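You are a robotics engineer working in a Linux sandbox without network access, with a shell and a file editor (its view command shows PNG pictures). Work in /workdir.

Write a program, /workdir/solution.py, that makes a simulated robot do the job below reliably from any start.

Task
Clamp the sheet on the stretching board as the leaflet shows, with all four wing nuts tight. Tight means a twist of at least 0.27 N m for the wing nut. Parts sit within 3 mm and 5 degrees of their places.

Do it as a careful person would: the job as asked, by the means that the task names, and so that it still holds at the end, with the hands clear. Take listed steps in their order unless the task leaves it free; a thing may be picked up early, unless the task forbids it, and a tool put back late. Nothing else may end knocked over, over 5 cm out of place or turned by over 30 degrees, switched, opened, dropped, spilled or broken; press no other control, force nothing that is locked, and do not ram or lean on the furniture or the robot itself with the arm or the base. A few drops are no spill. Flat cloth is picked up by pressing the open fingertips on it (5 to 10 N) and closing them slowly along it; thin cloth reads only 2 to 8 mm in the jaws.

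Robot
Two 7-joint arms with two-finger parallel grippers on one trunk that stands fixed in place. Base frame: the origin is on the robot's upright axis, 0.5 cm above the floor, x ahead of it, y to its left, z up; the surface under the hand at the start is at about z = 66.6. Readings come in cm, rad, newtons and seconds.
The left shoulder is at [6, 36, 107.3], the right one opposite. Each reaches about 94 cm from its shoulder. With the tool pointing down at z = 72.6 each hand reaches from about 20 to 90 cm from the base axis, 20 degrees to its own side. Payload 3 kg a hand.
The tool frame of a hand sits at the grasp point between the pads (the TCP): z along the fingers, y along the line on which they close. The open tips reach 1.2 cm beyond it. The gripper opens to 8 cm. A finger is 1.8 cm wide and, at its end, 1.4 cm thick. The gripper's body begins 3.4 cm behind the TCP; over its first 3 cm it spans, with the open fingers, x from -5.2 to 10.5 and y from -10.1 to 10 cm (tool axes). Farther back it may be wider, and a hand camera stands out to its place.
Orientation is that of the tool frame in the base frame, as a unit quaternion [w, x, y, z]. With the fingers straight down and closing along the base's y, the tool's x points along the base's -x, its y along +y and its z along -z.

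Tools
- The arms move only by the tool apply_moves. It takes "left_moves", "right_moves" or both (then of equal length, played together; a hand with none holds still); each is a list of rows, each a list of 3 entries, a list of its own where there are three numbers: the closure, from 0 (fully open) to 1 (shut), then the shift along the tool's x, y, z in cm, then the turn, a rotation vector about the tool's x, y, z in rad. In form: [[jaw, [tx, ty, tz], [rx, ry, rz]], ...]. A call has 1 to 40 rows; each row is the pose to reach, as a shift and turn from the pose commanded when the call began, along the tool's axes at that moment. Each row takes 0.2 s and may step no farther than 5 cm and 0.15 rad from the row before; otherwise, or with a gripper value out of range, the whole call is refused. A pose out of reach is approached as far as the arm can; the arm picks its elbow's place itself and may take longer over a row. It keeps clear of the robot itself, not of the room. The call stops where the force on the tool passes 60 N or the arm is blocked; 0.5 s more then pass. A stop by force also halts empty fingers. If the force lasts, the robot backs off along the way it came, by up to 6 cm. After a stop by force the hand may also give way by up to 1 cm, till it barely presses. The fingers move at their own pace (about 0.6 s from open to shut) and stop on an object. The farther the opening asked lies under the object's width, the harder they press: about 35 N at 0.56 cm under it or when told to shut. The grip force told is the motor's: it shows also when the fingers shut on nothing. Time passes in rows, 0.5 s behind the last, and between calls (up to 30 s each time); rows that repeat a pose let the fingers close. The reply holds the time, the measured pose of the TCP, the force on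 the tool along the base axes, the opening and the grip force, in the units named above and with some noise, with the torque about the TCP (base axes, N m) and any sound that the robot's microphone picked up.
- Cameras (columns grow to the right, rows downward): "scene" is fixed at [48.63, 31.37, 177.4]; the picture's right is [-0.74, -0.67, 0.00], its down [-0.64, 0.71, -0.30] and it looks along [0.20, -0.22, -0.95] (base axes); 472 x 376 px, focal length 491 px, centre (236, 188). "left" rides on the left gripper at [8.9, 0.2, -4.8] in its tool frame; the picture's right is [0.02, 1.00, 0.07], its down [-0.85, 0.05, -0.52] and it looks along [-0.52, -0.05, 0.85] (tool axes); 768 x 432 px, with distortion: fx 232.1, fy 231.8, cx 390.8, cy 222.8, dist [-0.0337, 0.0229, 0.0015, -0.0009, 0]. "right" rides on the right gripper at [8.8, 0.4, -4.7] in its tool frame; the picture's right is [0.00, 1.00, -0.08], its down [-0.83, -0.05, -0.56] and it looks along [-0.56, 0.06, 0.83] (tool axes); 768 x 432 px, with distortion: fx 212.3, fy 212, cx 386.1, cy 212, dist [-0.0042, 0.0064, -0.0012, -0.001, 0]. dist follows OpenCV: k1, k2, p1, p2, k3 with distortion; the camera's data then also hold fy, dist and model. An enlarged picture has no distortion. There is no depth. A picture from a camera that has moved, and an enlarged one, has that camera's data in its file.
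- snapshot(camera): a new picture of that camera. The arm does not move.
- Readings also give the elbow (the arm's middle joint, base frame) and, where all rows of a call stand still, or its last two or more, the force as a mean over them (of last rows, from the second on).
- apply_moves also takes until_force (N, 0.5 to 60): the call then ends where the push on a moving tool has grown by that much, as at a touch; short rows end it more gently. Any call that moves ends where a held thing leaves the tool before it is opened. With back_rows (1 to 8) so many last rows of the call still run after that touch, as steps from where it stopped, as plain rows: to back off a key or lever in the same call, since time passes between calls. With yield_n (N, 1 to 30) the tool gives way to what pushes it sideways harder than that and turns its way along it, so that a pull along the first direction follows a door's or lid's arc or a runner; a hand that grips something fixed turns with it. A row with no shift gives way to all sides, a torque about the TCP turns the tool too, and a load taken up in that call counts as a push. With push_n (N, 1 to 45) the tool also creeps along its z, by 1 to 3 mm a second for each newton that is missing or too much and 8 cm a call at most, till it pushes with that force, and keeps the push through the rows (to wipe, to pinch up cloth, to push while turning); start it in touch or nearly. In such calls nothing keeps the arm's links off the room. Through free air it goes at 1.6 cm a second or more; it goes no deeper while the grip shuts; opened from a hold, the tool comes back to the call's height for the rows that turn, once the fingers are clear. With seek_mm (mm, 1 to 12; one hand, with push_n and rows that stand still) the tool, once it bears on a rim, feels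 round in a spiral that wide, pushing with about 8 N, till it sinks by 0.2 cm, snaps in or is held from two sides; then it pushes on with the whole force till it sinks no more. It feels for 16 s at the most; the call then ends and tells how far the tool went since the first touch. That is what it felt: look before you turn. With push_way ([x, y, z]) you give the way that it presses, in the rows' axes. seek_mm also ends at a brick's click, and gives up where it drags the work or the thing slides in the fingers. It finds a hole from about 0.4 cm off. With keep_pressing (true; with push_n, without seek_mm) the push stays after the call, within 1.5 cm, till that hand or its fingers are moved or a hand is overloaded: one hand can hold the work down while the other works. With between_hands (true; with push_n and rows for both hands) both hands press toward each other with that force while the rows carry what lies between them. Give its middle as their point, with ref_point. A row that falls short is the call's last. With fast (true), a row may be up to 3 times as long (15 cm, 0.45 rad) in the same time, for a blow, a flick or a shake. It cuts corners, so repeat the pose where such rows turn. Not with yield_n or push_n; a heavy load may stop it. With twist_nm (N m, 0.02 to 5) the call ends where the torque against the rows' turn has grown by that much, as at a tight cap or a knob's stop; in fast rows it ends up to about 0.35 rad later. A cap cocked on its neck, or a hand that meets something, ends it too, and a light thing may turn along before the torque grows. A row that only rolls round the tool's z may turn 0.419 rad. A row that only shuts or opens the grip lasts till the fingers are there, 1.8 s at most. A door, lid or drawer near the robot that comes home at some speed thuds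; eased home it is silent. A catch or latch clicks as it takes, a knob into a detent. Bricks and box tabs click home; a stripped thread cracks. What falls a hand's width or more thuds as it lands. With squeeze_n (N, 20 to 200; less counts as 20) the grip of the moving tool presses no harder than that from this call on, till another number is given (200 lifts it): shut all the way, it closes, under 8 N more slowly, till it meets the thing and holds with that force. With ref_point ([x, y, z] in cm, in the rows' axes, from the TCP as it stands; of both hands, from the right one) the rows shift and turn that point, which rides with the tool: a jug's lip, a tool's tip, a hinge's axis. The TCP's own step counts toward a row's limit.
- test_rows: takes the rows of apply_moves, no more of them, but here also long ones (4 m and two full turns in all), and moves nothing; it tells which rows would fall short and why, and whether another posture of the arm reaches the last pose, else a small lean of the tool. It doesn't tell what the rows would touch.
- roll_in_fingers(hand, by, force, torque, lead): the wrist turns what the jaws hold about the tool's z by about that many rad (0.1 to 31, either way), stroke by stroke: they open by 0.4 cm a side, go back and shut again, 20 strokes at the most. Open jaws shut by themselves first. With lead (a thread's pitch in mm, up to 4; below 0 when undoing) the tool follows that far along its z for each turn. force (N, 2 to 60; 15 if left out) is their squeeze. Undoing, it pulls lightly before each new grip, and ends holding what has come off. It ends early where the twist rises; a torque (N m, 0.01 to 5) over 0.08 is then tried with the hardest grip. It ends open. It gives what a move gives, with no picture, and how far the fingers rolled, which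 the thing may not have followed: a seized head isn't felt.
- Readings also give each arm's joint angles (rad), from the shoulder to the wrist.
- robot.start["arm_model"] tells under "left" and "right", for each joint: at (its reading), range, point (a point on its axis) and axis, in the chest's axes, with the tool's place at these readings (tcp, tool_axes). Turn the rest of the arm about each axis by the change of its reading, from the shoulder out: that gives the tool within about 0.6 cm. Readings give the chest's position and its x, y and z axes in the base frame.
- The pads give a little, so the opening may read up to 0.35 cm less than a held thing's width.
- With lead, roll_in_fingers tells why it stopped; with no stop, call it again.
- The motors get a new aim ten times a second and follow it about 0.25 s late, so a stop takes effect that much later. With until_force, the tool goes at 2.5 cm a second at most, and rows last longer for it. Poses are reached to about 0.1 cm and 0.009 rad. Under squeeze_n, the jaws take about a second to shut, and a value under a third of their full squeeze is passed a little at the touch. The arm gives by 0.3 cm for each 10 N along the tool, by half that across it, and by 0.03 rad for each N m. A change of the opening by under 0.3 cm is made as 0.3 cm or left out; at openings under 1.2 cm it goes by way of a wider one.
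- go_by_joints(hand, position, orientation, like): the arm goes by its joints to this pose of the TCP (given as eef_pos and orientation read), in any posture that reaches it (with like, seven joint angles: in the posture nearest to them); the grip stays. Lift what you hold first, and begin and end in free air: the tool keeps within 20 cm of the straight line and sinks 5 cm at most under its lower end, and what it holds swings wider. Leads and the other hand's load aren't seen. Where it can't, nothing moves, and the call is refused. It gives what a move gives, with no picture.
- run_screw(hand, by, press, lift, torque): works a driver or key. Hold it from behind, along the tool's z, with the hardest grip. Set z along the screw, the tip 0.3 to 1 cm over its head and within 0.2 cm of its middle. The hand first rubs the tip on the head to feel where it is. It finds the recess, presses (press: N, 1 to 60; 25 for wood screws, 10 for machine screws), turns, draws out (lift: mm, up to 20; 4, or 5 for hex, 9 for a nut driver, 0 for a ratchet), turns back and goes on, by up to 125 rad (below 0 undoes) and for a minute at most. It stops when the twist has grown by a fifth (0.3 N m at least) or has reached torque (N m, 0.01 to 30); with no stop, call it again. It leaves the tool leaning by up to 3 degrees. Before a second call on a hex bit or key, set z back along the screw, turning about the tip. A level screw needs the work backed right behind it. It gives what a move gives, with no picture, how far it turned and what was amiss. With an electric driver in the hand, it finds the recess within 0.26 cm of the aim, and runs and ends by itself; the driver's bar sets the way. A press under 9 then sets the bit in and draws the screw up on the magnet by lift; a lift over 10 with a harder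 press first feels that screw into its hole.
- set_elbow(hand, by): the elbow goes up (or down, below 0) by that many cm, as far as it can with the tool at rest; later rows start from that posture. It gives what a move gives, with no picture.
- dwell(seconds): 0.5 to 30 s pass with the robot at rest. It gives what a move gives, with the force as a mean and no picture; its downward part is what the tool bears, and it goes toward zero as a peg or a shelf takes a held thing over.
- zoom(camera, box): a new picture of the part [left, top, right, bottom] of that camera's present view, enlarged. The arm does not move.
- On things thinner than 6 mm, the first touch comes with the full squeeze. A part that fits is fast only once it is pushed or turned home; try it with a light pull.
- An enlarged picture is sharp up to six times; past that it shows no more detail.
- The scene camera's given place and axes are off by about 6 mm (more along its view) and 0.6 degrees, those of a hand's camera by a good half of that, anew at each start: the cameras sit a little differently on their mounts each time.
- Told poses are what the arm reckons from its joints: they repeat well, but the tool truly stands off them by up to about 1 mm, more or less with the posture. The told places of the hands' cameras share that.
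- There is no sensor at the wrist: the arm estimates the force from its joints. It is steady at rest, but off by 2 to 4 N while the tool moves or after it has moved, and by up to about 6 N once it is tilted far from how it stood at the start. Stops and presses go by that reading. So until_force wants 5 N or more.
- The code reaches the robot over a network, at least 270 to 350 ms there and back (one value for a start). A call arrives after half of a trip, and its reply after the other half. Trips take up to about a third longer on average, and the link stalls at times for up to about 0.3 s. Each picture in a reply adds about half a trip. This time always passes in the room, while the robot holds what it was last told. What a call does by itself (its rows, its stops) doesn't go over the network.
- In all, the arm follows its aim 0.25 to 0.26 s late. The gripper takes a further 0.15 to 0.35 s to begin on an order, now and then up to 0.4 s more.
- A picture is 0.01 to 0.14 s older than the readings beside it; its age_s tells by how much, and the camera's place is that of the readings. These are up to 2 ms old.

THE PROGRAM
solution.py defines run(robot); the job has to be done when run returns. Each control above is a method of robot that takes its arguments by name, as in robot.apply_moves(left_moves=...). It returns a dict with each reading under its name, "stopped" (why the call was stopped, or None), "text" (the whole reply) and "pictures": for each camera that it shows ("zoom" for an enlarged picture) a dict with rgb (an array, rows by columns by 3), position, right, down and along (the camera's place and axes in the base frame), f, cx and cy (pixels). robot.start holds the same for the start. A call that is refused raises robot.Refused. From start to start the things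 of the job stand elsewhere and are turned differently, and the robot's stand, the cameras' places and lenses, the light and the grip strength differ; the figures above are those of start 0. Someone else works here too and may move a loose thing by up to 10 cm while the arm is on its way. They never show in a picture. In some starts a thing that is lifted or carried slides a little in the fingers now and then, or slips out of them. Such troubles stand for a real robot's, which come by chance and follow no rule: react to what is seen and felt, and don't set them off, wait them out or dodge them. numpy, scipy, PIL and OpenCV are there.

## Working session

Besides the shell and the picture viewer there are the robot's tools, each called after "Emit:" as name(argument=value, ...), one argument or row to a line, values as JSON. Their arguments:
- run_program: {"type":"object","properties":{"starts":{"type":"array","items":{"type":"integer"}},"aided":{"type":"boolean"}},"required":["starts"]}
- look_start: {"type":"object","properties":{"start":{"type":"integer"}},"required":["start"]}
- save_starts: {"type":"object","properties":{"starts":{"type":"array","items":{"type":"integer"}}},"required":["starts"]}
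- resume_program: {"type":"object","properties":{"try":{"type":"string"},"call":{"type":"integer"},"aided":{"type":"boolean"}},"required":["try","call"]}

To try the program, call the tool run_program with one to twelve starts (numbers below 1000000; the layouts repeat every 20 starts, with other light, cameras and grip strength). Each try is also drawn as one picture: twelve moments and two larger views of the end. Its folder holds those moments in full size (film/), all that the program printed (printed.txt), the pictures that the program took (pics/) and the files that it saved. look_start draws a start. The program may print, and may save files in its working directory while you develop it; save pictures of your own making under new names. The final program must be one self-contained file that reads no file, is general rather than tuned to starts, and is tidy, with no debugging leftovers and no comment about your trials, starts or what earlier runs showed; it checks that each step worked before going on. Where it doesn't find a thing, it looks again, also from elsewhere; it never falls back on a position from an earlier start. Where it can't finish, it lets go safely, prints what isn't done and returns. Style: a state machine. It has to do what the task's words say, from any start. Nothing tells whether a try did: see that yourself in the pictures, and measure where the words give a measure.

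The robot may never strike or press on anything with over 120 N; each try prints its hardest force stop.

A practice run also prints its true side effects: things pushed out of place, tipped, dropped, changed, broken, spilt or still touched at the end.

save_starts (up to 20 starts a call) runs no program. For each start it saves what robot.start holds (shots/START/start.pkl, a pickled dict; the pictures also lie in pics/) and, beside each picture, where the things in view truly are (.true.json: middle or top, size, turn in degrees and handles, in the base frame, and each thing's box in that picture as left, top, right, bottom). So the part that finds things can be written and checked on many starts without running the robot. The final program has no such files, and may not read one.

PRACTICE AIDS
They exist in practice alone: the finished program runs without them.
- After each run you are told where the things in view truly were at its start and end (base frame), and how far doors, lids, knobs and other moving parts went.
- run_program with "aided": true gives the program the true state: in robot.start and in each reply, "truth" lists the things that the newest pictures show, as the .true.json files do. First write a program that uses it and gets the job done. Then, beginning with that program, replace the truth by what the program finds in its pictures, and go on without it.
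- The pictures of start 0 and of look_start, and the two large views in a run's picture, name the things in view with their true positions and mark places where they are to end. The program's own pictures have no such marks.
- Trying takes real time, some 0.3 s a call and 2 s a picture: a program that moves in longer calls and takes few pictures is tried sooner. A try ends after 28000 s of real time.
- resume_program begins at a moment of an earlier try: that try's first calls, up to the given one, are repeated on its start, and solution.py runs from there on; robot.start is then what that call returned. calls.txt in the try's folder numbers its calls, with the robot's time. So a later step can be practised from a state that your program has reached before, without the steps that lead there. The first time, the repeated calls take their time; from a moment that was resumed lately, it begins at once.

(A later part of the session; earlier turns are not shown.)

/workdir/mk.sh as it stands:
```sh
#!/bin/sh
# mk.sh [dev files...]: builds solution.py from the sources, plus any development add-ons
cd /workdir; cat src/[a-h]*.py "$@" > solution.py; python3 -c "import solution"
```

Emit:
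run_program(
  starts=[197,146,185,205,201,203,206,210],
  aided=true,
)

```text
start 197: the program ran to its end; ended at 1587 s after 675 calls; force stops 0; side effects: none; picture: runs/029_start197/film.png
truly, at the start (base frame, cm): stretching board middle [64.2, 1.1, 72.3], turned 176.0 degrees; short clamp bar middle [70.0, 26.5, 71.4], turned -179.0 degrees; long clamp bar middle [70.3, 20.3, 71.4], turned 179.0 degrees; short clamp bar middle [62.2, -24.9, 71.4], turned -11.0 degrees; long clamp bar middle [64.7, -17.8, 71.4], turned -179.0 degrees; wing nut middle [71.6, 32.3, 71.3], turned 77.0 degrees; wing nut middle [75.7, 38.0, 70.7], turned -15.0 degrees; wing nut middle [68.0, -40.1, 70.7], turned 162.0 degrees; wing nut middle [50.6, -38.9, 70.7], turned 144.0 degrees; wing nut tray middle [64.7, -25.0, 70.7], turned -92.0 degrees; clamp bar tray middle [71.7, 25.7, 70.7], turned -90.0 degrees
truly, at the end (base frame, cm): stretching board middle [64.8, 1.2, 72.3], turned 174.0 degrees; short clamp bar middle [77.0, -0.2, 72.7], turned 84.0 degrees; long clamp bar middle [65.8, 9.9, 72.7], turned 174.0 degrees; short clamp bar middle [52.6, 2.5, 72.7], turned 84.0 degrees; long clamp bar middle [63.9, -7.4, 72.7], turned 174.0 degrees; wing nut middle [77.9, 8.5, 74.5], turned -163.0 degrees; wing nut middle [53.6, 11.2, 74.5], turned -94.0 degrees; wing nut middle [76.0, -8.8, 74.5], turned -88.0 degrees; wing nut middle [51.7, -6.1, 74.5], turned -180.0 degrees; wing nut tray middle [64.7, -25.0, 70.7], turned -92.0 degrees; sample pan tin middle [59.0, -66.9, 72.9], turned -38.0 degrees; clamp bar tray middle [71.7, 25.7, 70.7], turned -90.0 degrees
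fetch_bar: a stud isn't where the sheet says it is
Done: all four bars are in place and all four wing nuts are tight.

start 146: the program ran to its end; ended at 2396 s after 1221 calls; force stops 0; side effects: none; picture: runs/029_start146/film.png
truly, at the start (base frame, cm): stretching board middle [69.6, 2.9, 75.2], turned -106.0 degrees; short clamp bar middle [71.7, 37.0, 74.3], turned 168.0 degrees; long clamp bar middle [70.6, 28.9, 74.3], turned -13.0 degrees; short clamp bar middle [58.0, -23.1, 74.3], turned 179.0 degrees; long clamp bar middle [57.7, -17.4, 74.3], turned 173.0 degrees; wing nut middle [76.1, 20.5, 73.7], turned 82.0 degrees; wing nut middle [59.2, 42.4, 74.3], turned 62.0 degrees; wing nut middle [52.0, -34.3, 73.7], turned -92.0 degrees; wing nut middle [61.0, -35.2, 73.7], turned 179.0 degrees; wing nut tray middle [59.0, -22.5, 73.6], turned -96.0 degrees; clamp bar tray middle [71.3, 34.5, 73.6], turned -92.0 degrees; stretcher leaflet middle [91.9, -6.4, 85.2], turned -107.0 degrees
truly, at the end (base frame, cm): stretching board middle [69.5, 2.9, 75.2], turned -106.0 degrees; short clamp bar middle [72.8, 14.5, 75.6], turned 164.0 degrees; long clamp bar middle [61.4, 5.2, 75.6], turned -106.0 degrees; short clamp bar middle [66.3, -8.6, 75.6], turned 164.0 degrees; long clamp bar middle [82.1, -1.4, 73.8], turned -106.0 degrees; wing nut middle [76.1, 20.5, 73.7], turned 82.0 degrees; wing nut middle [59.1, 42.2, 74.3], turned 62.0 degrees; wing nut middle [52.0, -34.3, 73.7], turned -92.0 degrees; wing nut middle [61.0, -35.2, 73.7], turned 179.0 degrees; wing nut tray middle [59.0, -22.5, 73.6], turned -96.0 degrees; clamp bar tray middle [71.3, 34.5, 73.6], turned -92.0 degrees
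fetch_bar: the short part is no longer where it was seen
fetch_bar: a stud isn't where the sheet says it is
fetch_bar: a stud isn't where the sheet says it is
fetch_bar: a stud isn't where the sheet says it is
fetch_bar: stopped in row 4 (right hand): the held thing left the tool; the commanded pose is now the measured one
check_bar: the bar isn't on its studs
check_bar: the bar isn't on its studs
part_bars: there is no way to take hold of a long bar
part_bars: there is no way to take hold of a long bar
Not done: 1 bars are not in place and 4 wing nuts are not tight.

start 185: the program ran to its end; ended at 2074 s after 904 calls; force stops 0; side effects: none; picture: runs/029_start185/film.png
truly, at the start (base frame, cm): stretching board middle [79.5, 3.6, 81.2], turned -125.0 degrees; short clamp bar middle [96.3, 30.3, 80.3], turned -29.0 degrees; long clamp bar middle [90.9, 24.2, 80.3], turned 141.0 degrees; short clamp bar middle [61.3, -20.8, 80.3], turned -31.0 degrees; long clamp bar middle [65.7, -15.0, 80.3], turned 134.0 degrees; wing nut middle [92.6, 16.6, 79.6], turned 54.0 degrees; wing nut middle [96.3, 36.1, 80.2], turned -111.0 degrees; wing nut middle [72.6, -15.0, 79.6], turned -36.0 degrees; wing nut middle [65.1, -29.3, 80.2], turned -174.0 degrees; wing nut tray middle [60.3, -19.7, 79.5], turned -131.0 degrees; stretcher leaflet middle [99.5, -13.0, 92.1], turned -124.0 degrees
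truly, at the end (base frame, cm): stretching board middle [78.0, 5.0, 81.2], turned -123.0 degrees; short clamp bar middle [85.1, 16.1, 81.6], turned -33.0 degrees; long clamp bar middle [85.8, 0.0, 81.6], turned 57.0 degrees; short clamp bar middle [70.9, -6.0, 81.6], turned -33.0 degrees; long clamp bar middle [70.1, 10.1, 81.6], turned 57.0 degrees; wing nut middle [92.9, 10.9, 83.4], turned -164.0 degrees; wing nut middle [77.2, 21.0, 83.4], turned -168.0 degrees; wing nut middle [78.7, -11.0, 83.4], turned 155.0 degrees; wing nut middle [63.1, -0.9, 83.4], turned -14.0 degrees; wing nut tray middle [59.9, -20.1, 79.5], turned -132.0 degrees; sample pan tin middle [34.1, -62.0, 75.0], turned -53.0 degrees
Done: all four bars are in place and all four wing nuts are tight.

start 205: the program ran to its end; ended at 2295 s after 987 calls; force stops 0; side effects: none; picture: runs/029_start205/film.png
truly, at the start (base frame, cm): stretching board middle [79.5, 3.6, 81.2], turned -125.0 degrees; short clamp bar middle [96.3, 30.3, 80.3], turned -29.0 degrees; long clamp bar middle [90.9, 24.2, 80.3], turned 141.0 degrees; short clamp bar middle [61.3, -20.8, 80.3], turned -31.0 degrees; long clamp bar middle [65.7, -15.0, 80.3], turned 134.0 degrees; wing nut middle [93.0, 16.6, 79.7], turned 53.0 degrees; wing nut middle [96.3, 36.1, 80.2], turned -111.0 degrees; wing nut middle [72.3, -14.7, 79.6], turned -41.0 degrees; wing nut middle [65.1, -29.3, 80.2], turned -174.0 degrees; wing nut tray middle [60.3, -19.7, 79.5], turned -131.0 degrees; stretcher leaflet middle [99.5, -13.0, 92.1], turned -124.0 degrees
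truly, at the end (base frame, cm): stretching board middle [77.5, 5.0, 81.2], turned -123.0 degrees; short clamp bar middle [84.7, 15.9, 81.6], turned -33.0 degrees; long clamp bar middle [69.7, 10.2, 81.6], turned 57.0 degrees; short clamp bar middle [70.3, -5.9, 81.6], turned -33.0 degrees; long clamp bar middle [85.3, -0.1, 81.6], turned 57.0 degrees; wing nut middle [92.4, 10.8, 83.4], turned -168.0 degrees; wing nut middle [76.9, 21.1, 83.4], turned -169.0 degrees; wing nut middle [78.1, -11.0, 83.4], turned -28.0 degrees; wing nut middle [62.5, -0.8, 83.4], turned -15.0 degrees; wing nut tray middle [60.3, -19.7, 79.5], turned -131.0 degrees; sample pan tin middle [34.1, -62.0, 75.0], turned -53.0 degrees
Done: all four bars are in place and all four wing nuts are tight.

start 201: the program ran to its end; ended at 557 s after 300 calls; force stops 0; side effects: none; picture: runs/029_start201/film.png
truly, at the start (base frame, cm): stretching board middle [45.5, 16.4, 71.2], turned -172.0 degrees; short clamp bar middle [43.5, 43.4, 70.4], turned -152.0 degrees; long clamp bar middle [47.3, 38.6, 70.4], turned -163.0 degrees; short clamp bar middle [49.3, -10.3, 70.4], turned 154.0 degrees; long clamp bar middle [49.7, -3.1, 70.4], turned 167.0 degrees; wing nut middle [31.1, 51.0, 69.8], turned -71.0 degrees; wing nut middle [34.0, 53.8, 69.8], turned 70.0 degrees; wing nut middle [40.7, -22.8, 69.8], turned -142.0 degrees; wing nut middle [57.7, 2.3, 69.8], turned -23.0 degrees; clamp bar tray middle [44.2, 42.9, 69.7], turned -65.0 degrees; stretcher leaflet middle [72.9, 19.6, 81.1], turned -82.0 degrees; wing nut tray middle [50.0, -9.1, 69.7], turned -100.0 degrees
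truly, at the end (base frame, cm): stretching board middle [45.5, 16.4, 71.2], turned -171.0 degrees; short clamp bar middle [57.5, 18.3, 71.6], turned 98.0 degrees; long clamp bar middle [45.7, 16.3, 72.7], turned -172.0 degrees; short clamp bar middle [33.6, 14.7, 71.6], turned -81.0 degrees; long clamp bar middle [46.9, 8.0, 71.6], turned 9.0 degrees; wing nut middle [31.1, 51.0, 69.8], turned -71.0 degrees; wing nut middle [34.0, 53.8, 69.8], turned 70.0 degrees; wing nut middle [40.7, -22.8, 69.8], turned -142.0 degrees; wing nut middle [57.7, 2.3, 69.8], turned -23.0 degrees; clamp bar tray middle [44.2, 43.0, 69.7], turned -65.0 degrees; wing nut tray middle [50.0, -9.1, 69.7], turned -100.0 degrees; sample pan tin middle [55.5, -48.0, 68.5], turned -47.0 degrees; stretcher leaflet middle [72.9, 19.6, 81.1], turned -82.0 degrees
survey: the left hand fell short by 33.4 cm
survey: the left hand fell short by 21.6 cm
survey: the left hand fell short by 28.6 cm
survey: the left hand fell short by 24.5 cm
survey: the left hand fell short by 20.1 cm
survey: the left hand fell short by 24.1 cm
survey: the left hand fell short by 14.6 cm
survey: the left hand fell short by 18.7 cm
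survey: the left hand fell short by 19.5 cm
While taking the hands away: the left hand fell short by 17.3 cm
Not done: 1 bars are not in place and 4 wing nuts are not tight.

start 203: the program ran to its end; ended at 1670 s after 702 calls; force stops 0; side effects: none; picture: runs/029_start203/film.png
truly, at the start (base frame, cm): stretching board middle [51.9, -0.2, 67.3], turned -99.0 degrees; short clamp bar middle [54.1, 28.6, 66.5], turned -169.0 degrees; long clamp bar middle [52.3, 24.4, 66.5], turned 11.0 degrees; short clamp bar middle [40.0, -27.0, 66.5], turned 153.0 degrees; long clamp bar middle [44.7, -22.2, 66.5], turned 141.0 degrees; wing nut middle [39.5, 13.6, 66.0], turned 166.0 degrees; wing nut middle [71.0, 37.6, 66.0], turned -111.0 degrees; wing nut middle [41.6, -41.6, 66.0], turned -91.0 degrees; wing nut middle [31.8, -33.1, 66.0], turned 59.0 degrees; clamp bar tray middle [53.1, 28.5, 65.9], turned -89.0 degrees; wing nut tray middle [42.4, -25.3, 65.9], turned -114.0 degrees; stretcher leaflet middle [77.9, -1.6, 76.7], turned -100.0 degrees
truly, at the end (base frame, cm): stretching board middle [52.1, 0.0, 67.3], turned -101.0 degrees; short clamp bar middle [54.3, 11.2, 67.7], turned 169.0 degrees; long clamp bar middle [60.1, -1.5, 67.7], turned -101.0 degrees; short clamp bar middle [50.0, -11.2, 67.7], turned 169.0 degrees; long clamp bar middle [44.2, 1.6, 67.7], turned 79.0 degrees; wing nut middle [62.2, 9.7, 69.2], turned -34.0 degrees; wing nut middle [46.3, 12.7, 69.2], turned -36.0 degrees; wing nut middle [42.1, -9.6, 69.2], turned 152.0 degrees; wing nut middle [57.9, -12.6, 69.2], turned -39.0 degrees; clamp bar tray middle [53.1, 28.5, 65.9], turned -89.0 degrees; wing nut tray middle [42.4, -25.3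, 65.9], turned -114.0 degrees; sample pan tin middle [36.3, -69.3, 66.0], turned -17.0 degrees
truly, parts that move: teal mailer left inner wall turns from 90 (shut) to 0 (open) degrees: -0 at the start, -0 to -0 on the way, -0 at the end; teal mailer left wall top turns from 90 (shut) to 0 (open) degrees: -0 at the start, -0 to -0 on the way, -0 at the end; teal mailer left outer wall turns from 90 (shut) to 0 (open) degrees: -0 at the start, -0 to -0 on the way, -0 at the end; teal mailer left back ear turns from 90 (shut) to 0 (open) degrees: 0 at the start, 0 to 0 on the way, 0 at the end
Done: all four bars are in place and all four wing nuts are tight.

start 206: the program ran to its end; ended at 2368 s after 1101 calls; force stops 0; side effects: none; picture: runs/029_start206/film.png
truly, at the start (base frame, cm): stretching board middle [69.6, 2.9, 75.2], turned -106.0 degrees; short clamp bar middle [71.7, 37.0, 74.3], turned 168.0 degrees; long clamp bar middle [70.6, 28.9, 74.3], turned -13.0 degrees; short clamp bar middle [58.0, -23.1, 74.3], turned 179.0 degrees; long clamp bar middle [57.7, -17.4, 74.3], turned 173.0 degrees; wing nut middle [76.1, 20.5, 73.7], turned 82.0 degrees; wing nut middle [59.1, 42.4, 74.3], turned 62.0 degrees; wing nut middle [52.0, -34.3, 73.7], turned -92.0 degrees; wing nut middle [61.0, -35.2, 73.7], turned 179.0 degrees; wing nut tray middle [59.0, -22.5, 73.6], turned -96.0 degrees; clamp bar tray middle [71.3, 34.5, 73.6], turned -92.0 degrees
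truly, at the end (base frame, cm): stretching board middle [69.9, 3.0, 75.2], turned -108.0 degrees; short clamp bar middle [73.6, 14.4, 75.6], turned 162.0 degrees; long clamp bar middle [78.0, 0.3, 75.6], turned -109.0 degrees; short clamp bar middle [66.0, -8.4, 75.6], turned 162.0 degrees; long clamp bar middle [61.8, 5.7, 75.6], turned -108.0 degrees; wing nut middle [81.8, 11.6, 77.2], turned 152.0 degrees; wing nut middle [58.0, -5.7, 77.2], turned 136.0 degrees; wing nut middle [74.2, -11.1, 77.2], turned 116.0 degrees; wing nut middle [65.6, 17.0, 77.2], turned 154.0 degrees; wing nut tray middle [59.0, -22.5, 73.6], turned -96.0 degrees; clamp bar tray middle [76.1, 29.7, 73.6], turned -86.0 degrees
truly, parts that move: teal mailer left inner wall turns from 90 (shut) to 0 (open) degrees: -0 at the start, -0 to -0 on the way, -0 at the end; teal mailer left wall top turns from 90 (shut) to 0 (open) degrees: -0 at the start, -0 to -0 on the way, -0 at the end; teal mailer left outer wall turns from 90 (shut) to 0 (open) degrees: -0 at the start, -0 to -0 on the way, -0 at the end; teal mailer left back ear turns from 90 (shut) to 0 (open) degrees: 0 at the start, 0 to 0 on the way, 0 at the end; teal mailer left front ear turns from 90 (shut) to 0 (open) degrees: -0 at the start, -0 to -0 on the way, -0 at the end
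calibrate: the sheet's rim doesn't show clearly
plan_nut: the nut part is no longer where it was seen
choose: no loose wing nut is in sight
choose: no loose wing nut is in sight
choose: no loose wing nut is in sight
choose: no loose wing nut is in sight
Done: all four bars are in place and all four wing nuts are tight.

start 210: the program ran to its end; ended at 1739 s after 724 calls; force stops 1, the hardest at 60 N; side effects: none; picture: runs/029_start210/film.png
truly, at the start (base frame, cm): stretching board middle [58.8, 18.8, 76.2], turned -13.0 degrees; short clamp bar middle [60.7, 49.8, 75.3], turned 179.0 degrees; long clamp bar middle [56.8, 40.8, 75.3], turned -171.0 degrees; short clamp bar middle [61.8, -7.3, 75.3], turned 169.0 degrees; long clamp bar middle [64.1, -1.5, 75.3], turned 173.0 degrees; wing nut middle [67.3, 38.5, 74.9], turned 117.0 degrees; wing nut middle [46.9, 52.8, 75.2], turned 84.0 degrees; wing nut middle [61.9, -11.8, 75.2], turned -10.0 degrees; wing nut middle [72.9, -19.5, 74.6], turned 125.0 degrees; wing nut tray middle [63.4, -6.6, 74.5], turned -88.0 degrees; clamp bar tray middle [57.6, 47.5, 74.5], turned -80.0 degrees
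truly, at the end (base frame, cm): stretching board middle [59.0, 19.2, 76.2], turned -14.0 degrees; short clamp bar middle [47.1, 22.3, 76.6], turned 76.0 degrees; long clamp bar middle [61.3, 27.7, 76.6], turned 165.0 degrees; short clamp bar middle [71.0, 16.0, 76.6], turned -104.0 degrees; long clamp bar middle [56.9, 10.7, 76.6], turned -15.0 degrees; wing nut middle [73.2, 24.6, 78.4], turned 1.0 degrees; wing nut middle [44.9, 13.8, 78.4], turned 180.0 degrees; wing nut middle [68.8, 7.6, 78.4], turned -97.0 degrees; wing nut middle [49.3, 30.8, 78.4], turned 88.0 degrees; clamp bar tray middle [57.6, 47.5, 74.5], turned -80.0 degrees; wing nut tray middle [63.4, -6.6, 74.5], turned -88.0 degrees
turn_nut: stopped in row 10 (right hand): the force on the tool passed its limit at 60 N (the readings are from after the stop); the commanded pose is now the measured one
Done: all four bars are in place and all four wing nuts are tight.
```

```bash
cd /workdir && ls && wc -l src/*.py && cat runs/029_start201/printed.txt | tail -40 && cat dev/lg.sh dev/f.sh dev/res.sh
```

```text
dev
mk.sh
pics
runs
shots
solution.py
src
start0
tmp
   276 src/a_core.py
    99 src/b_sheet.py
   295 src/c_rig.py
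   220 src/d_site.py
   333 src/e_find.py
   156 src/f_move.py
   266 src/g_plan.py
   581 src/h_job.py
  2226 total
survey: the left hand fell short by 33.4 cm
survey: the left hand fell short by 21.6 cm
survey: the left hand fell short by 28.6 cm
survey: the left hand fell short by 24.5 cm
survey: the left hand fell short by 20.1 cm
survey: the left hand fell short by 24.1 cm
survey: the left hand fell short by 14.6 cm
survey: the left hand fell short by 18.7 cm
survey: the left hand fell short by 19.5 cm
While taking the hands away: the left hand fell short by 17.3 cm
Not done: 1 bars are not in place and 4 wing nuts are not tight.
#!/bin/sh
# lg.sh RUN T0 T1 [width]
sed -e 's/#/ #/' runs/$1/log.txt | awk -v a=$2 -v b=$3 '$1>=a && $1<=b' | grep -v -E "squeeze|find_surr|room_in|choose ->|survey ->" | sed -e "s/[{}']//g;s/  */ /g;s/\[ /[/g;s/ \]/]/g;s/stopped in row \([0-9]*\) ([a-z]* hand): the force on.*/STOP\1/;s/; the comm.*//;s/until_force:/uf/" | cut -c1-${4:-170}
#!/bin/sh
# f.sh RUN PATTERN BEFORE [AFTER] [width] [count]
sed -e 's/#/ #/' runs/$1/log.txt | grep -v -E "choose ->|fit_board|find_surr|room_in" | grep -m${6:-1} -B$3 -A${4:-0} -E "$2" | sed -e "s/[{}']//g;s/  */ /g;s/\[ /[/g;s/ \]/]/g;s/stopped in row \([0-9]*\) ([a-z]* hand): the force on the tool changed.*/STOP\1/;s/; the comm.*//;s/until_force:/uf/;s/hand out of reach, approached as far as the arm can//;s/push_way: [^]]*]//" | cut -c1-${5:-180}; echo
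#!/bin/sh
# res.sh RUN CALL [experiment.py]: builds a solution.py that resumes at a saved state
cd /workdir; python3 -c "
import pickle,sys
S=pickle.load(open('runs/$1/states.pkl','rb'))
if $2 not in S: sys.exit(str(list(S)))
print('_RESUME =',repr(S[$2]))" > tmp/state.py && ./mk.sh dev/tail.py tmp/state.py $3
```

```bash
cd /workdir && cat src/c_rig.py
```

```text
# ------------------------------------------------------------------ the robot


class Trouble(Exception):
    """A step didn't work out; the state machine looks again and retries."""


def shoulder(hand):
    return np.array([6.0, 36.0 * SIDE[hand], 107.3])


def reach_left(hand, place, axes=FINGERS_DOWN):
    """By how many cm the arm could stretch farther than it must for this pose."""
    back = shoulder(hand) - (place - WRIST * axes[:, 2])
    along = back @ axes[:, 2]
    return 71.9 - np.hypot(along, np.sqrt(max(back @ back - along ** 2, 0.0)) - 8.8)


def lean_and_yaw(hand, place, axes):
    """The tool's lean from upright, its yaw unwrapped into the wrist's range, and the turn left there."""
    tip = np.cross(-UP, axes[:, 2])
    lean = unit(tip) * np.arctan2(norm(tip), -axes[2, 2])
    middle = bearing(place - shoulder(hand)) - SIDE[hand] * np.pi / 4
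    off = wrap(bearing(-(turn(-lean) @ axes)[:, 0]) - middle)
    return lean, middle + off, 2.86 - abs(off)


def between(hand, start, end, step=3.5):
    """The poses on a straight way, at most `step` cm apart, turning the way round that the wrist allows."""
    (lean0, yaw0, _), (lean1, yaw1, _) = lean_and_yaw(hand, *start), lean_and_yaw(hand, *end)
    count = int(max(norm(end[0] - start[0]) / step, np.hypot(norm(lean1 - lean0), yaw1 - yaw0) / 0.115)) + 1
    return [(start[0] + s * (end[0] - start[0]), turn(lean0 + s * (lean1 - lean0)) @ tool_axes(yaw0 + s * (yaw1 - yaw0)))
            for s in np.arange(1, count + 1) / count]


def wrist_out(hand, place, axes):
    """The level way from the shoulder to the wrist; the arm is cramped where it is short."""
    return flat(place - WRIST * axes[:, 2] - shoulder(hand))


def elbow_stays_in(hand, place, axes):
    """A tool that leans outward can swing the elbow out after it, against a wall beside the robot."""
    line = unit(place - WRIST * axes[:, 2] - shoulder(hand))
    swing = min(30.0, 7.0 * np.sqrt(max(reach_left(hand, place, axes), 0.0)))
    leaning, upright = (SIDE[hand] * (12.5 * line + swing * unit(up - line * (up @ line)))[1] for up in (-axes[:, 2], UP))
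    return leaning < max(6.5, upright + 1.0)


def swings_out(hand, elbow, place, axes):
    """Whether the elbow is outside the shoulder, and farther out than it would be if it stood upright."""
    aside = np.cross(UP, unit(wrist_out(hand, place, axes)))
    return min(SIDE[hand] * (elbow - shoulder(hand)) @ np.column_stack([aside, [0, 1, 0]])) > 3.5


def can_reach(hand, place, axes, spare=1.0):
    return (reach_left(hand, place, axes) > spare and lean_and_yaw(hand, place, axes)[2] > 0.2
            and norm(wrist_out(hand, place, axes)) > 22 and norm(flat(place - shoulder(OTHER[hand]))) > 25
            and elbow_stays_in(hand, place, axes))


def within_reach(hand, place, axes):
    """The place, moved toward or away from the shoulders as far as the arm needs it."""
    away = flat(place - shoulder(OTHER[hand]))
    place = place + unit(away) * max(26.0 - norm(away), 0.0)
    out = wrist_out(hand, place, axes)
    place = place + unit(out) * max(29.0 - norm(out), 0.0)
    for _ in range(6):
        place = place - unit(out) * max(3.0 - reach_left(hand, place, axes), 0.0)
    return place


def linkage(model, angles):
    """For these joint angles, in the chest's axes: the TCP, the tool's axes, and a point on each joint's axis and its way."""
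    origin, axes, points, ways = STILL, np.eye(3), [], []
    for at, point, way, angle in zip(model["at"], np.array(model["point"]), np.array(model["axis"]), angles):
        points.append(origin + axes @ point)
        ways.append(axes @ way)
        axes = axes @ turn(way * (angle - at))
        origin = points[-1] - axes @ point
    return origin + axes @ model["tcp"], axes @ np.transpose(model["tool_axes"]), np.array(points), np.array(ways)


def foresee_elbows(model, angles, poses):
    """The elbow's place for each pose, in the chest's axes, when the joints move as little as they can."""
    for place, axes in poses:
        for _ in range(3):
            tcp, tool, points, ways = linkage(model, angles)
            rates = np.vstack([np.cross(ways, tcp - points).T / 100, ways.T])
            miss = np.r_[(place - tcp) / 100, turn_vector(axes @ tool.T)]
            angles = angles + rates.T @ np.linalg.solve(rates @ rates.T + 1e-4 * np.eye(6), miss)
            angles = np.clip(angles, *np.transpose(model["range"]))
        yield points[3]


def closure(opening):
    return float(np.clip(1 - opening / 8, 0, 1))


def finger_parts(width):
    """The fingers and the underside of the gripper in tool axes, a little too large."""
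    parts = [box([-1.6, 1.6], [-10, 10], [-3.2, -8])]
    for side in (1, -1):
        face = width / 2 - 0.05
        parts.append(box([-1, 1], [side * face, side * (face + 1.55)], [-0.7, TIP]))
        parts.append(np.vstack([box([-1, 1], [side * (face + 0.7), side * (face + 1.8)], [-0.5]),
                                box([-1.2, 1.2], [side * (face + 1.2), side * (face + 3.0)], [-3.4])]))
    return parts


class Rig:
    """The two arms and their cameras, commanded in base coordinates."""

    def __init__(self, robot):
        self.robot = robot
        self.now = dict(robot.start)
        self.jaw = {hand: closure(self.width(hand)) for hand in HANDS}
        self.fix = {camera: np.zeros(6) for camera in HANDS + ("scene",)}
        self.mounts = {hand: [] for hand in HANDS}
        self.lens = {}

    def call(self, control, **arguments):
        try:
            reply = getattr(self.robot, control)(**arguments)
        except self.robot.Refused as refusal:
            raise Trouble(f"{control} was refused: {refusal}") from refusal
        self.now.update(reply)
        return reply

    def pose(self, hand):
        w, x, y, z = self.now[hand + "_orientation"]
        return np.array(self.now[hand + "_eef_pos"], float), Rotation.from_quat([x, y, z, w]).as_matrix()

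    def width(self, hand):
        return float(self.now[hand + "_gripper_width"])

    def height(self, hand):
        return float(self.now[hand + "_eef_pos"][2])

    def twist(self, hand):
        return float(self.now[hand + "_moment"][2])

    def play(self, rows_by_hand, **options):
        """Play (jaw, shift, turn) rows; gives why they were stopped, or None."""
        for hand, rows in rows_by_hand.items():
            self.jaw[hand] = rows[-1][0]
            options[hand + "_moves"] = [[float(jaw), list(map(float, shift)), list(map(float, spin))]
                                        for jaw, shift, spin in rows]
        return self.call("apply_moves", **options)["stopped"]

    def follow(self, hand, poses, hold=0, opening=None, **options):
        """Go through (place, axes) poses, one a row; gives why that was stopped, or None."""
        jaw = self.jaw[hand] if opening is None else closure(opening)
        poses = poses + poses[-1:] * hold
        while poses:
            start, start_axes = self.pose(hand)
            rows = [(jaw, start_axes.T @ (place - start), turn_vector(start_axes.T @ axes)) for place, axes in poses[:40]]
            rows = list(itertools.takewhile(lambda row: norm(row[2]) < 3.0, rows))
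            stopped = self.play({hand: rows}, **options)
            if stopped:
                return stopped
            poses = poses[len(rows):]
            if poses:
                poses = between(hand, self.pose(hand), poses[0]) + poses[1:]
        return None

    def glide(self, hand, poses, hold, opening):
        """Follow the poses through free air, raising the elbow wherever it is about to swing out beside the robot."""
        chest = np.array(self.now["chest position"])
        for _ in range(4):
            elbows = foresee_elbows(self.robot.start["arm_model"][hand], self.now[hand + "_joint angles"],
                                    [(place - chest, axes) for place, axes in poses])
            count = next((i for i, elbow in enumerate(elbows) if swings_out(hand, chest + elbow, *poses[i])), None)
            if count is None:
                break
            stopped = self.follow(hand, poses[:count + 1], opening=opening)
            if stopped:
                return stopped
            self.call("set_elbow", hand=hand, by=30.0)
            poses = between(hand, self.pose(hand), poses[count]) + poses[count + 1:]
        return self.follow(hand, poses, hold, opening)

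    def move(self, hand, place, axes=None, step=3.5, **how):
        start = self.pose(hand)
        return self.follow(hand, between(hand, start, (place, start[1] if axes is None else axes), step), **how)

    def go(self, hand, place, axes=None, within=0.6, **how):
        """Move through free air, and check the arrival."""
        axes = self.pose(hand)[1] if axes is None else axes
        for _ in range(3):
            stopped = self.move(hand, place, axes, **how)
            if stopped:
                raise Trouble(stopped)
            here, here_axes = self.pose(hand)
            miss = max(norm(here - place), 8 * norm(turn_vector(here_axes.T @ axes)))
            if miss < within:
                return
        if miss > max(within, 0.4):
            raise Trouble(f"the {hand} hand fell short by {miss:.1f} cm")

    def would_follow(self, hand, poses):
        """Ask the robot whether the arm gets through these poses from where it is."""
        start, start_axes = self.pose(hand)
        rows = [[self.jaw[hand], (start_axes.T @ (place - start)).tolist(), turn_vector(start_axes.T @ axes).tolist()]
                for place, axes in poses[::-3][::-1]]
        return f"{hand} hand would fall short" not in self.call("test_rows", **{hand + "_moves": rows})

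    def straighten(self, hand):
        """Raise an elbow that has sunk to one side and unwind the arm, while the tool stays in its place."""
        place, axes = self.pose(hand)
        if abs((self.now[hand + "_elbow"] - shoulder(hand)) @ np.cross(UP, unit(wrist_out(hand, place, axes)))) > 7:
            self.call("set_elbow", hand=hand, by=30.0)
        joints = self.now[hand + "_joint angles"]
        if abs(joints[2]) > 1.4 or abs(joints[4]) > 1.8:
            self.call("go_by_joints", hand=hand, position=place.tolist(), orientation=list(self.now[hand + "_orientation"]),
                      like=list(self.robot.start[hand + "_joint angles"]))

    def yaw(self, hand):
        return lean_and_yaw(hand, *self.pose(hand))[1]

    def spin(self, hand, angle, step=0.4, **options):
        """Roll the tool about its own axis, clockwise seen from above; gives why that was stopped, or None."""
        count = int(abs(angle) / step) + 1
        return self.play({hand: [(self.jaw[hand], STILL, UP * angle * (i + 1) / count) for i in range(count)]}, **options)

    def touch_down(self, hand, lowest, force=6.0, step=0.2, expected=np.inf):
        """Sink straight down to the height `lowest`, or till something is met; gives the height reached.

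        A touch above the expected height is tried again, as the force reading jumps at times.
        """
        for _ in range(4):
            before = self.height(hand)
            stopped = self.move(hand, at_height(self.pose(hand)[0], lowest), step=step, until_force=force)
            if not stopped or self.height(hand) < expected or before - self.height(hand) < 0.05:
                break
        return self.height(hand)

    def press(self, hand, force, shifts, **options):
        """Press straight down with that force while going through the shifts."""
        axes = self.pose(hand)[1]
        self.play({hand: [(self.jaw[hand], shift @ axes, STILL) for shift in shifts]},
                  push_n=force, push_way=(-UP @ axes).tolist(), **options)

    def rise(self, hand, by, step=1.5):
        self.go(hand, self.pose(hand)[0] + by * UP, step=step, within=2.0)

    def set_jaws(self, hand, opening, **options):
        self.play({hand: [(closure(opening), STILL, STILL)] * 2}, **options)
        return self.width(hand)

    def mount(self, hand):
        """The camera's corrected place and axes in the tool frame."""
        place = np.mean([m[0] for m in self.mounts[hand]], axis=0)
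        axes = Rotation.from_matrix(np.mean([m[1] for m in self.mounts[hand]], axis=0)).as_matrix()
        return place + axes @ self.fix[hand][:3], axes @ turn(self.fix[hand][3:])

    def tool_in(self, hand, view):
        """The tool's pose when the view was taken; the camera's data are finer than the readings."""
        place, axes = self.mount(hand)
        tool = view.axes @ axes.T
        return view.place - tool @ place, tool

    def picture(self, camera, around=None):
        """A new view; a hand camera's is enlarged to the points `around`, if given."""
        if around is None:
            view = View(self.call("snapshot", camera=camera)["pictures"][camera], self.fix[camera])
            self.lens[camera] = view
        else:
            reply = self.call("zoom", camera=camera, box=self._frame(camera, around))
            view = View(reply["pictures"]["zoom"], self.fix[camera])
        if camera in HANDS:
            place, axes = self.pose(camera)
            if len(self.mounts[camera]) < 8:
                self.mounts[camera].append((axes.T @ (view.told_place - place), axes.T @ view.told_axes))
            view.mask_out(placed(finger_parts(self.width(camera)), place, axes))
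        return view

    def _frame(self, hand, points):
        (place, axes), (eye, eye_axes), lens = self.pose(hand), self.mount(hand), self.lens[hand]
        local = ((points - place) @ axes - eye) @ eye_axes
        pixels = lens.centre + lens.focal * local[:, :2] / np.maximum(local[:, 2:], 0.5)
        low = np.clip(pixels.min(axis=0), 0, lens.size - 40)
        high = np.clip(pixels.max(axis=0), low + 40, lens.size)
        return [int(v) for v in (*low, *high)]

    def downward_pitch(self, hand):
        """The tool's pitch at which the camera looks nearly straight down."""
        along = self.mount(hand)[1][:, 2]
        return np.arctan2(-along[0], along[2]) - 0.25

    def view_place(self, hand, target, axes, distance, rise=0.08):
        """Where the TCP is when the camera sees the target from that distance, a little above its middle."""
        eye, eye_axes = self.mount(hand)
        return target - axes @ (eye + distance * eye_axes @ unit([0, -rise, 1]))
```

```bash
cd /workdir && cat src/f_move.py && cat runs/029_start201/printed.txt | head; grep -n "fell short" runs/029_start201/log.txt | head -3; cat dev/arm.py
```

```text
# ------------------------------------------------------------------ getting about, and looking


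def nearer_hand(point):
    return max(HANDS, key=lambda hand: reach_left(hand, point) - 100 * (not can_reach(hand, point, FINGERS_DOWN, -50)))


class Mover:
    """Takes one hand at a time through free air, clear of everything known, while the other stands aside."""

    def __init__(self, rig, site):
        self.rig, self.site = rig, site
        self.parked = set()

    def clearance(self, poses, opening=8.0, held=None, closing=False, **which):
        shape = [finger_balls(opening), BODY_BALLS] + [sweep_balls(opening) for _ in range(closing)]
        if held is not None:
            length, width, _ = self.site.kit.size[held.kind] / 2
            shape.append(balls(held.place + box(np.linspace(-length, length, 25), [-width, 0, width], [0]) @ held.axes.T, 0.2))
        return clearance(self.site.blocks(**which), np.vstack(shape), poses)

    def off_walls(self, hand, place, axes, gap):
        """The place, moved inward as far as the hand needs to keep that gap to the walls."""
        walls = [block for name, block in self.site.screens.items() if name != "leaflet"]
        for _ in range(3):
            place = place - [0, SIDE[hand] * max(gap - clearance(walls, BODY_BALLS, [(place, axes)])[0], 0.0), 0]
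        return place

    def park(self, hand):
        if hand not in self.parked:
            place = np.array([50, self.site.middle[1] + 41 * SIDE[hand], self.site.table + 27])
            self.fly(hand, self.off_walls(hand, place, FINGERS_DOWN, 8.0), FINGERS_DOWN, within=4.0)
            self.rig.straighten(hand)
            self.parked.add(hand)

    def travel(self, hand, place, axes, **how):
        self.park(OTHER[hand])
        self.fly(hand, place, axes, **how)

    def way(self, hand, place, axes, held=None, opening=None):
        """The poses that lead up, across and down to the given one, by the lowest way that is clear.

        While the other hand is at work, the way slants so as to pass under its arm.
        """
        start, start_axes = self.rig.pose(hand)
        step = 3.5 if held is None else 2.5
        level = max(start[2], place[2]) if OTHER[hand] in self.parked else self.site.bar_top + 5.0
        best, best_gap = None, -np.inf
        for lift, share in itertools.product((0, 2.5, 5, 9, 15), (None, 0.0, 1.0, 0.5)):
            first, last = (at_height(p, max(p[2], level) + lift) for p in (start, place))
            stops = [(first, start_axes), (last, axes)]
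            if share is not None:
                pivot = first + share * (last - first) - heading(self.site.ahead) * (8 if share == 0.5 else 0)
                stops[1:1] = [(pivot, start_axes), (pivot, axes)]
            way = [pose for a, b in zip(stops, stops[1:]) for pose in between(hand, a, b, step)]
            gap = min(self.clearance(way, max(self.rig.width(hand), opening or 0), held).min(),
                      min(1.0 + reach_left(hand, *pose) if elbow_stays_in(hand, *pose) else 0.3 for pose in way))
            if gap > best_gap + 0.1:
                best, best_gap = between(hand, (start, start_axes), stops[0], 2.0) + way[:1] + way, gap
            if gap > 0.9:
                break
        return best + between(hand, best[-1], (place, axes), 2.0)

    def fly(self, hand, place, axes, held=None, within=0.6, hold=0, opening=None):
        self.parked.discard(hand)
        stopped = self.rig.glide(hand, self.way(hand, place, axes, held, opening), hold, opening)
        if stopped:
            raise Trouble(stopped)
        here, here_axes = self.rig.pose(hand)
        if max(norm(here - place), 8 * norm(turn_vector(here_axes.T @ axes))) > within:
            self.rig.go(hand, place, axes, within, hold=hold)

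    def look_from(self, hand, place, axes, around=None, opening=8.0):
        place = self.off_walls(hand, within_reach(hand, place, axes), axes, 2.0)
        self.travel(hand, place, axes, within=6.0, hold=2, opening=opening)
        return self.rig.picture(hand, around)

    def look_at_sheet(self, hand, axes, distance, margin=2.0, shift=STILL):
        around = sheet_shape(self.site.sheet + [0, 0, 0, 0, margin, margin])[0]
        return self.look_from(hand, self.rig.view_place(hand, self.site.middle + shift, axes, distance), axes, around)

    def look_twice(self, hand, around, distance, yaw=None):
        """Two close views of the points, the second from a little to the side of the first."""
        target, (eye, _) = around.mean(axis=0), self.rig.mount(hand)
        yaw = bearing(target - shoulder(hand)) if yaw is None else yaw
        best, best_cost = None, np.inf
        for farther, swing, rise, aside in itertools.product((1, 1.3, 1.7), (0, 0.6, -0.6), (0.1, -0.1), (0, 4, -4)):
            axes = tool_axes(yaw + swing, -0.05)
            middle = self.rig.view_place(hand, target, axes, distance * farther, rise)
            poses = [(within_reach(hand, middle + axes[:, 1] * (aside + s), axes), axes) for s in (-4.5, 4.5)]
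            sights = [(target - place) @ axes - eye for place, _ in poses]
            hidden = any(-sight[0] > 0.95 * sight[2] or not can_reach(hand, *pose) for sight, pose in zip(sights, poses))
            cost = max(1.2 - self.clearance(poses).min(), 0.0) + hidden
            if cost < best_cost:
                best, best_cost = poses, cost
            if cost == 0:
                break
        best.sort(key=lambda pose: norm(pose[0] - self.rig.pose(hand)[0]))
        return [self.look_from(hand, *pose, around) for pose in best]

    def survey_views(self, hand, shift):
        """Wide views of that hand's half of the table; `shift` moves all of them."""
        site, side = self.site, SIDE[hand]
        toward = [unit(flat(x - site.middle)) for x in site.trays if side * (x[1] - site.middle[1]) > 0]
        yaw = bearing(toward[0]) - side * np.pi / 2 if toward else site.ahead
        axes = tool_axes(yaw, self.rig.downward_pitch(hand))
        centre = at_height(site.middle, site.table + 35) + shift - axes @ self.rig.mount(hand)[0]
        return [self.look_from(hand, centre + turn(UP * yaw) @ [ahead, side * out, 0], axes, opening=0.0)
                for ahead, out in ((-14, 38), (-4, 34), (-14, 18), (-4, 12))]

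    def measure_stud(self, hand, index, yaw=None):
        site = self.site
        guess = site.stud(index)
        if site.is_covered(index):
            return guess
        bare = site.kit.studs[2] - sum(index in seat[1:] for seat in site.seated) * site.kit.bar_height / 2
        for distance in (10.5, 13.0):
            views = self.look_twice(hand, guess + box([-1.4, 1.4], [-1.4, 1.4], [-1.6, 0.6]), distance, yaw)
            top, support = fit_outline(views, site.kit.stud, guess, [0.3] * 3, (0.35, 0.25, 0.15, 0.06, 0.03),
                                       wanted=lambda points: points[:, 2] > guess[2] - min(bare - 0.15, 1.5), pale=True)
            if min(support) > 0.55 and norm(top - guess) < 0.7:
                return top
        raise Trouble("a stud isn't where the sheet says it is")

    def measure_nut(self, hand, point):
        """The nut near the point; None if two pairs of views show none."""
        for half, distance, swing in ((3.5, 14.0, 0.0), (5.0, 17.0, 0.5)):
            yaw = bearing(point - shoulder(hand)) + swing * SIDE[hand]
            views = self.look_twice(hand, point + box([-half, half], [-half, half], [0]), distance, yaw)
            nut = fit_nut(views, self.site.kit, point)
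            if nut is not None:
                return nut
        return None

    def track_board(self, hand, unsure=None):
        """See where the board is now, leaving out the side of the seat `unsure`; gives the view that showed it."""
        site, reaches = self.site, (1.5, 0.8, 0.35, 0.2, 0.12)
        for swing in (0.0, 0.5, -0.5):
            view = self.look_at_sheet(hand, tool_axes(site.ahead + swing, self.rig.downward_pitch(hand)), 27, 10.0)
            fits = [(*fit_board(view, site, site.sheet[[0, 1, 3]], these, unsure), view) for these in (reaches[2:], reaches)]
            if max(fit[1] for fit in fits) < 0.8:
                view = self.rig.picture(hand)
                fits.append((*fit_board(view, site, search_board(view, site), reaches, unsure), view))
            x, support, view = max(fits, key=lambda fit: fit[1] + 0.06 * (fit is fits[0]))
            if support > 0.55:
                site.sheet[[0, 1, 3]] = x
                return view
        raise Trouble("the board isn't where it was")

    def see_seat(self, hand, seat):
        """The bar at that seat's studs; None if there is none."""
        views = [self.track_board(hand, seat)]
        axes, shift = self.rig.pose(hand)[1], turn(UP * self.site.ahead) @ [-7, 7 * SIDE[hand], 0]
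        return bar_on_studs(views + [self.look_at_sheet(hand, axes, 27, 10.0, shift)], self.site, seat)
survey: the left hand fell short by 33.4 cm
survey: the left hand fell short by 21.6 cm
survey: the left hand fell short by 28.6 cm
survey: the left hand fell short by 24.5 cm
survey: the left hand fell short by 20.1 cm
survey: the left hand fell short by 24.1 cm
survey: the left hand fell short by 14.6 cm
survey: the left hand fell short by 18.7 cm
survey: the left hand fell short by 19.5 cm
While taking the hands away: the left hand fell short by 17.3 cm
115: 435.9 #192   !! survey the left hand fell short by 33.4 cm
129: 449.4 #204   !! survey the left hand fell short by 21.6 cm
143: 462.9 #216   !! survey the left hand fell short by 28.6 cm
exec(open('/workdir/dev/lib.py').read())
run,a,b=sys.argv[1],int(sys.argv[2]),int(sys.argv[3])
s,m,pl=load_state(run); print({k:(np.round(v.middle),round(bearing(v.axes[:,0]),2)) for k,v in s.screens.items()})
for c,h,p,ax,q,e,rows,clk in pickle.load(open(f'/workdir/runs/{run}/arm.pkl','rb')):
    if a<=c<=b and len(rows)>3: print(c,h[0],np.round(p),'y%.2f p%.2f'%(lean_and_yaw(h,p,ax)[1],np.arcsin(ax[2,0])),np.round(q,1),np.round(e),len(rows))
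```

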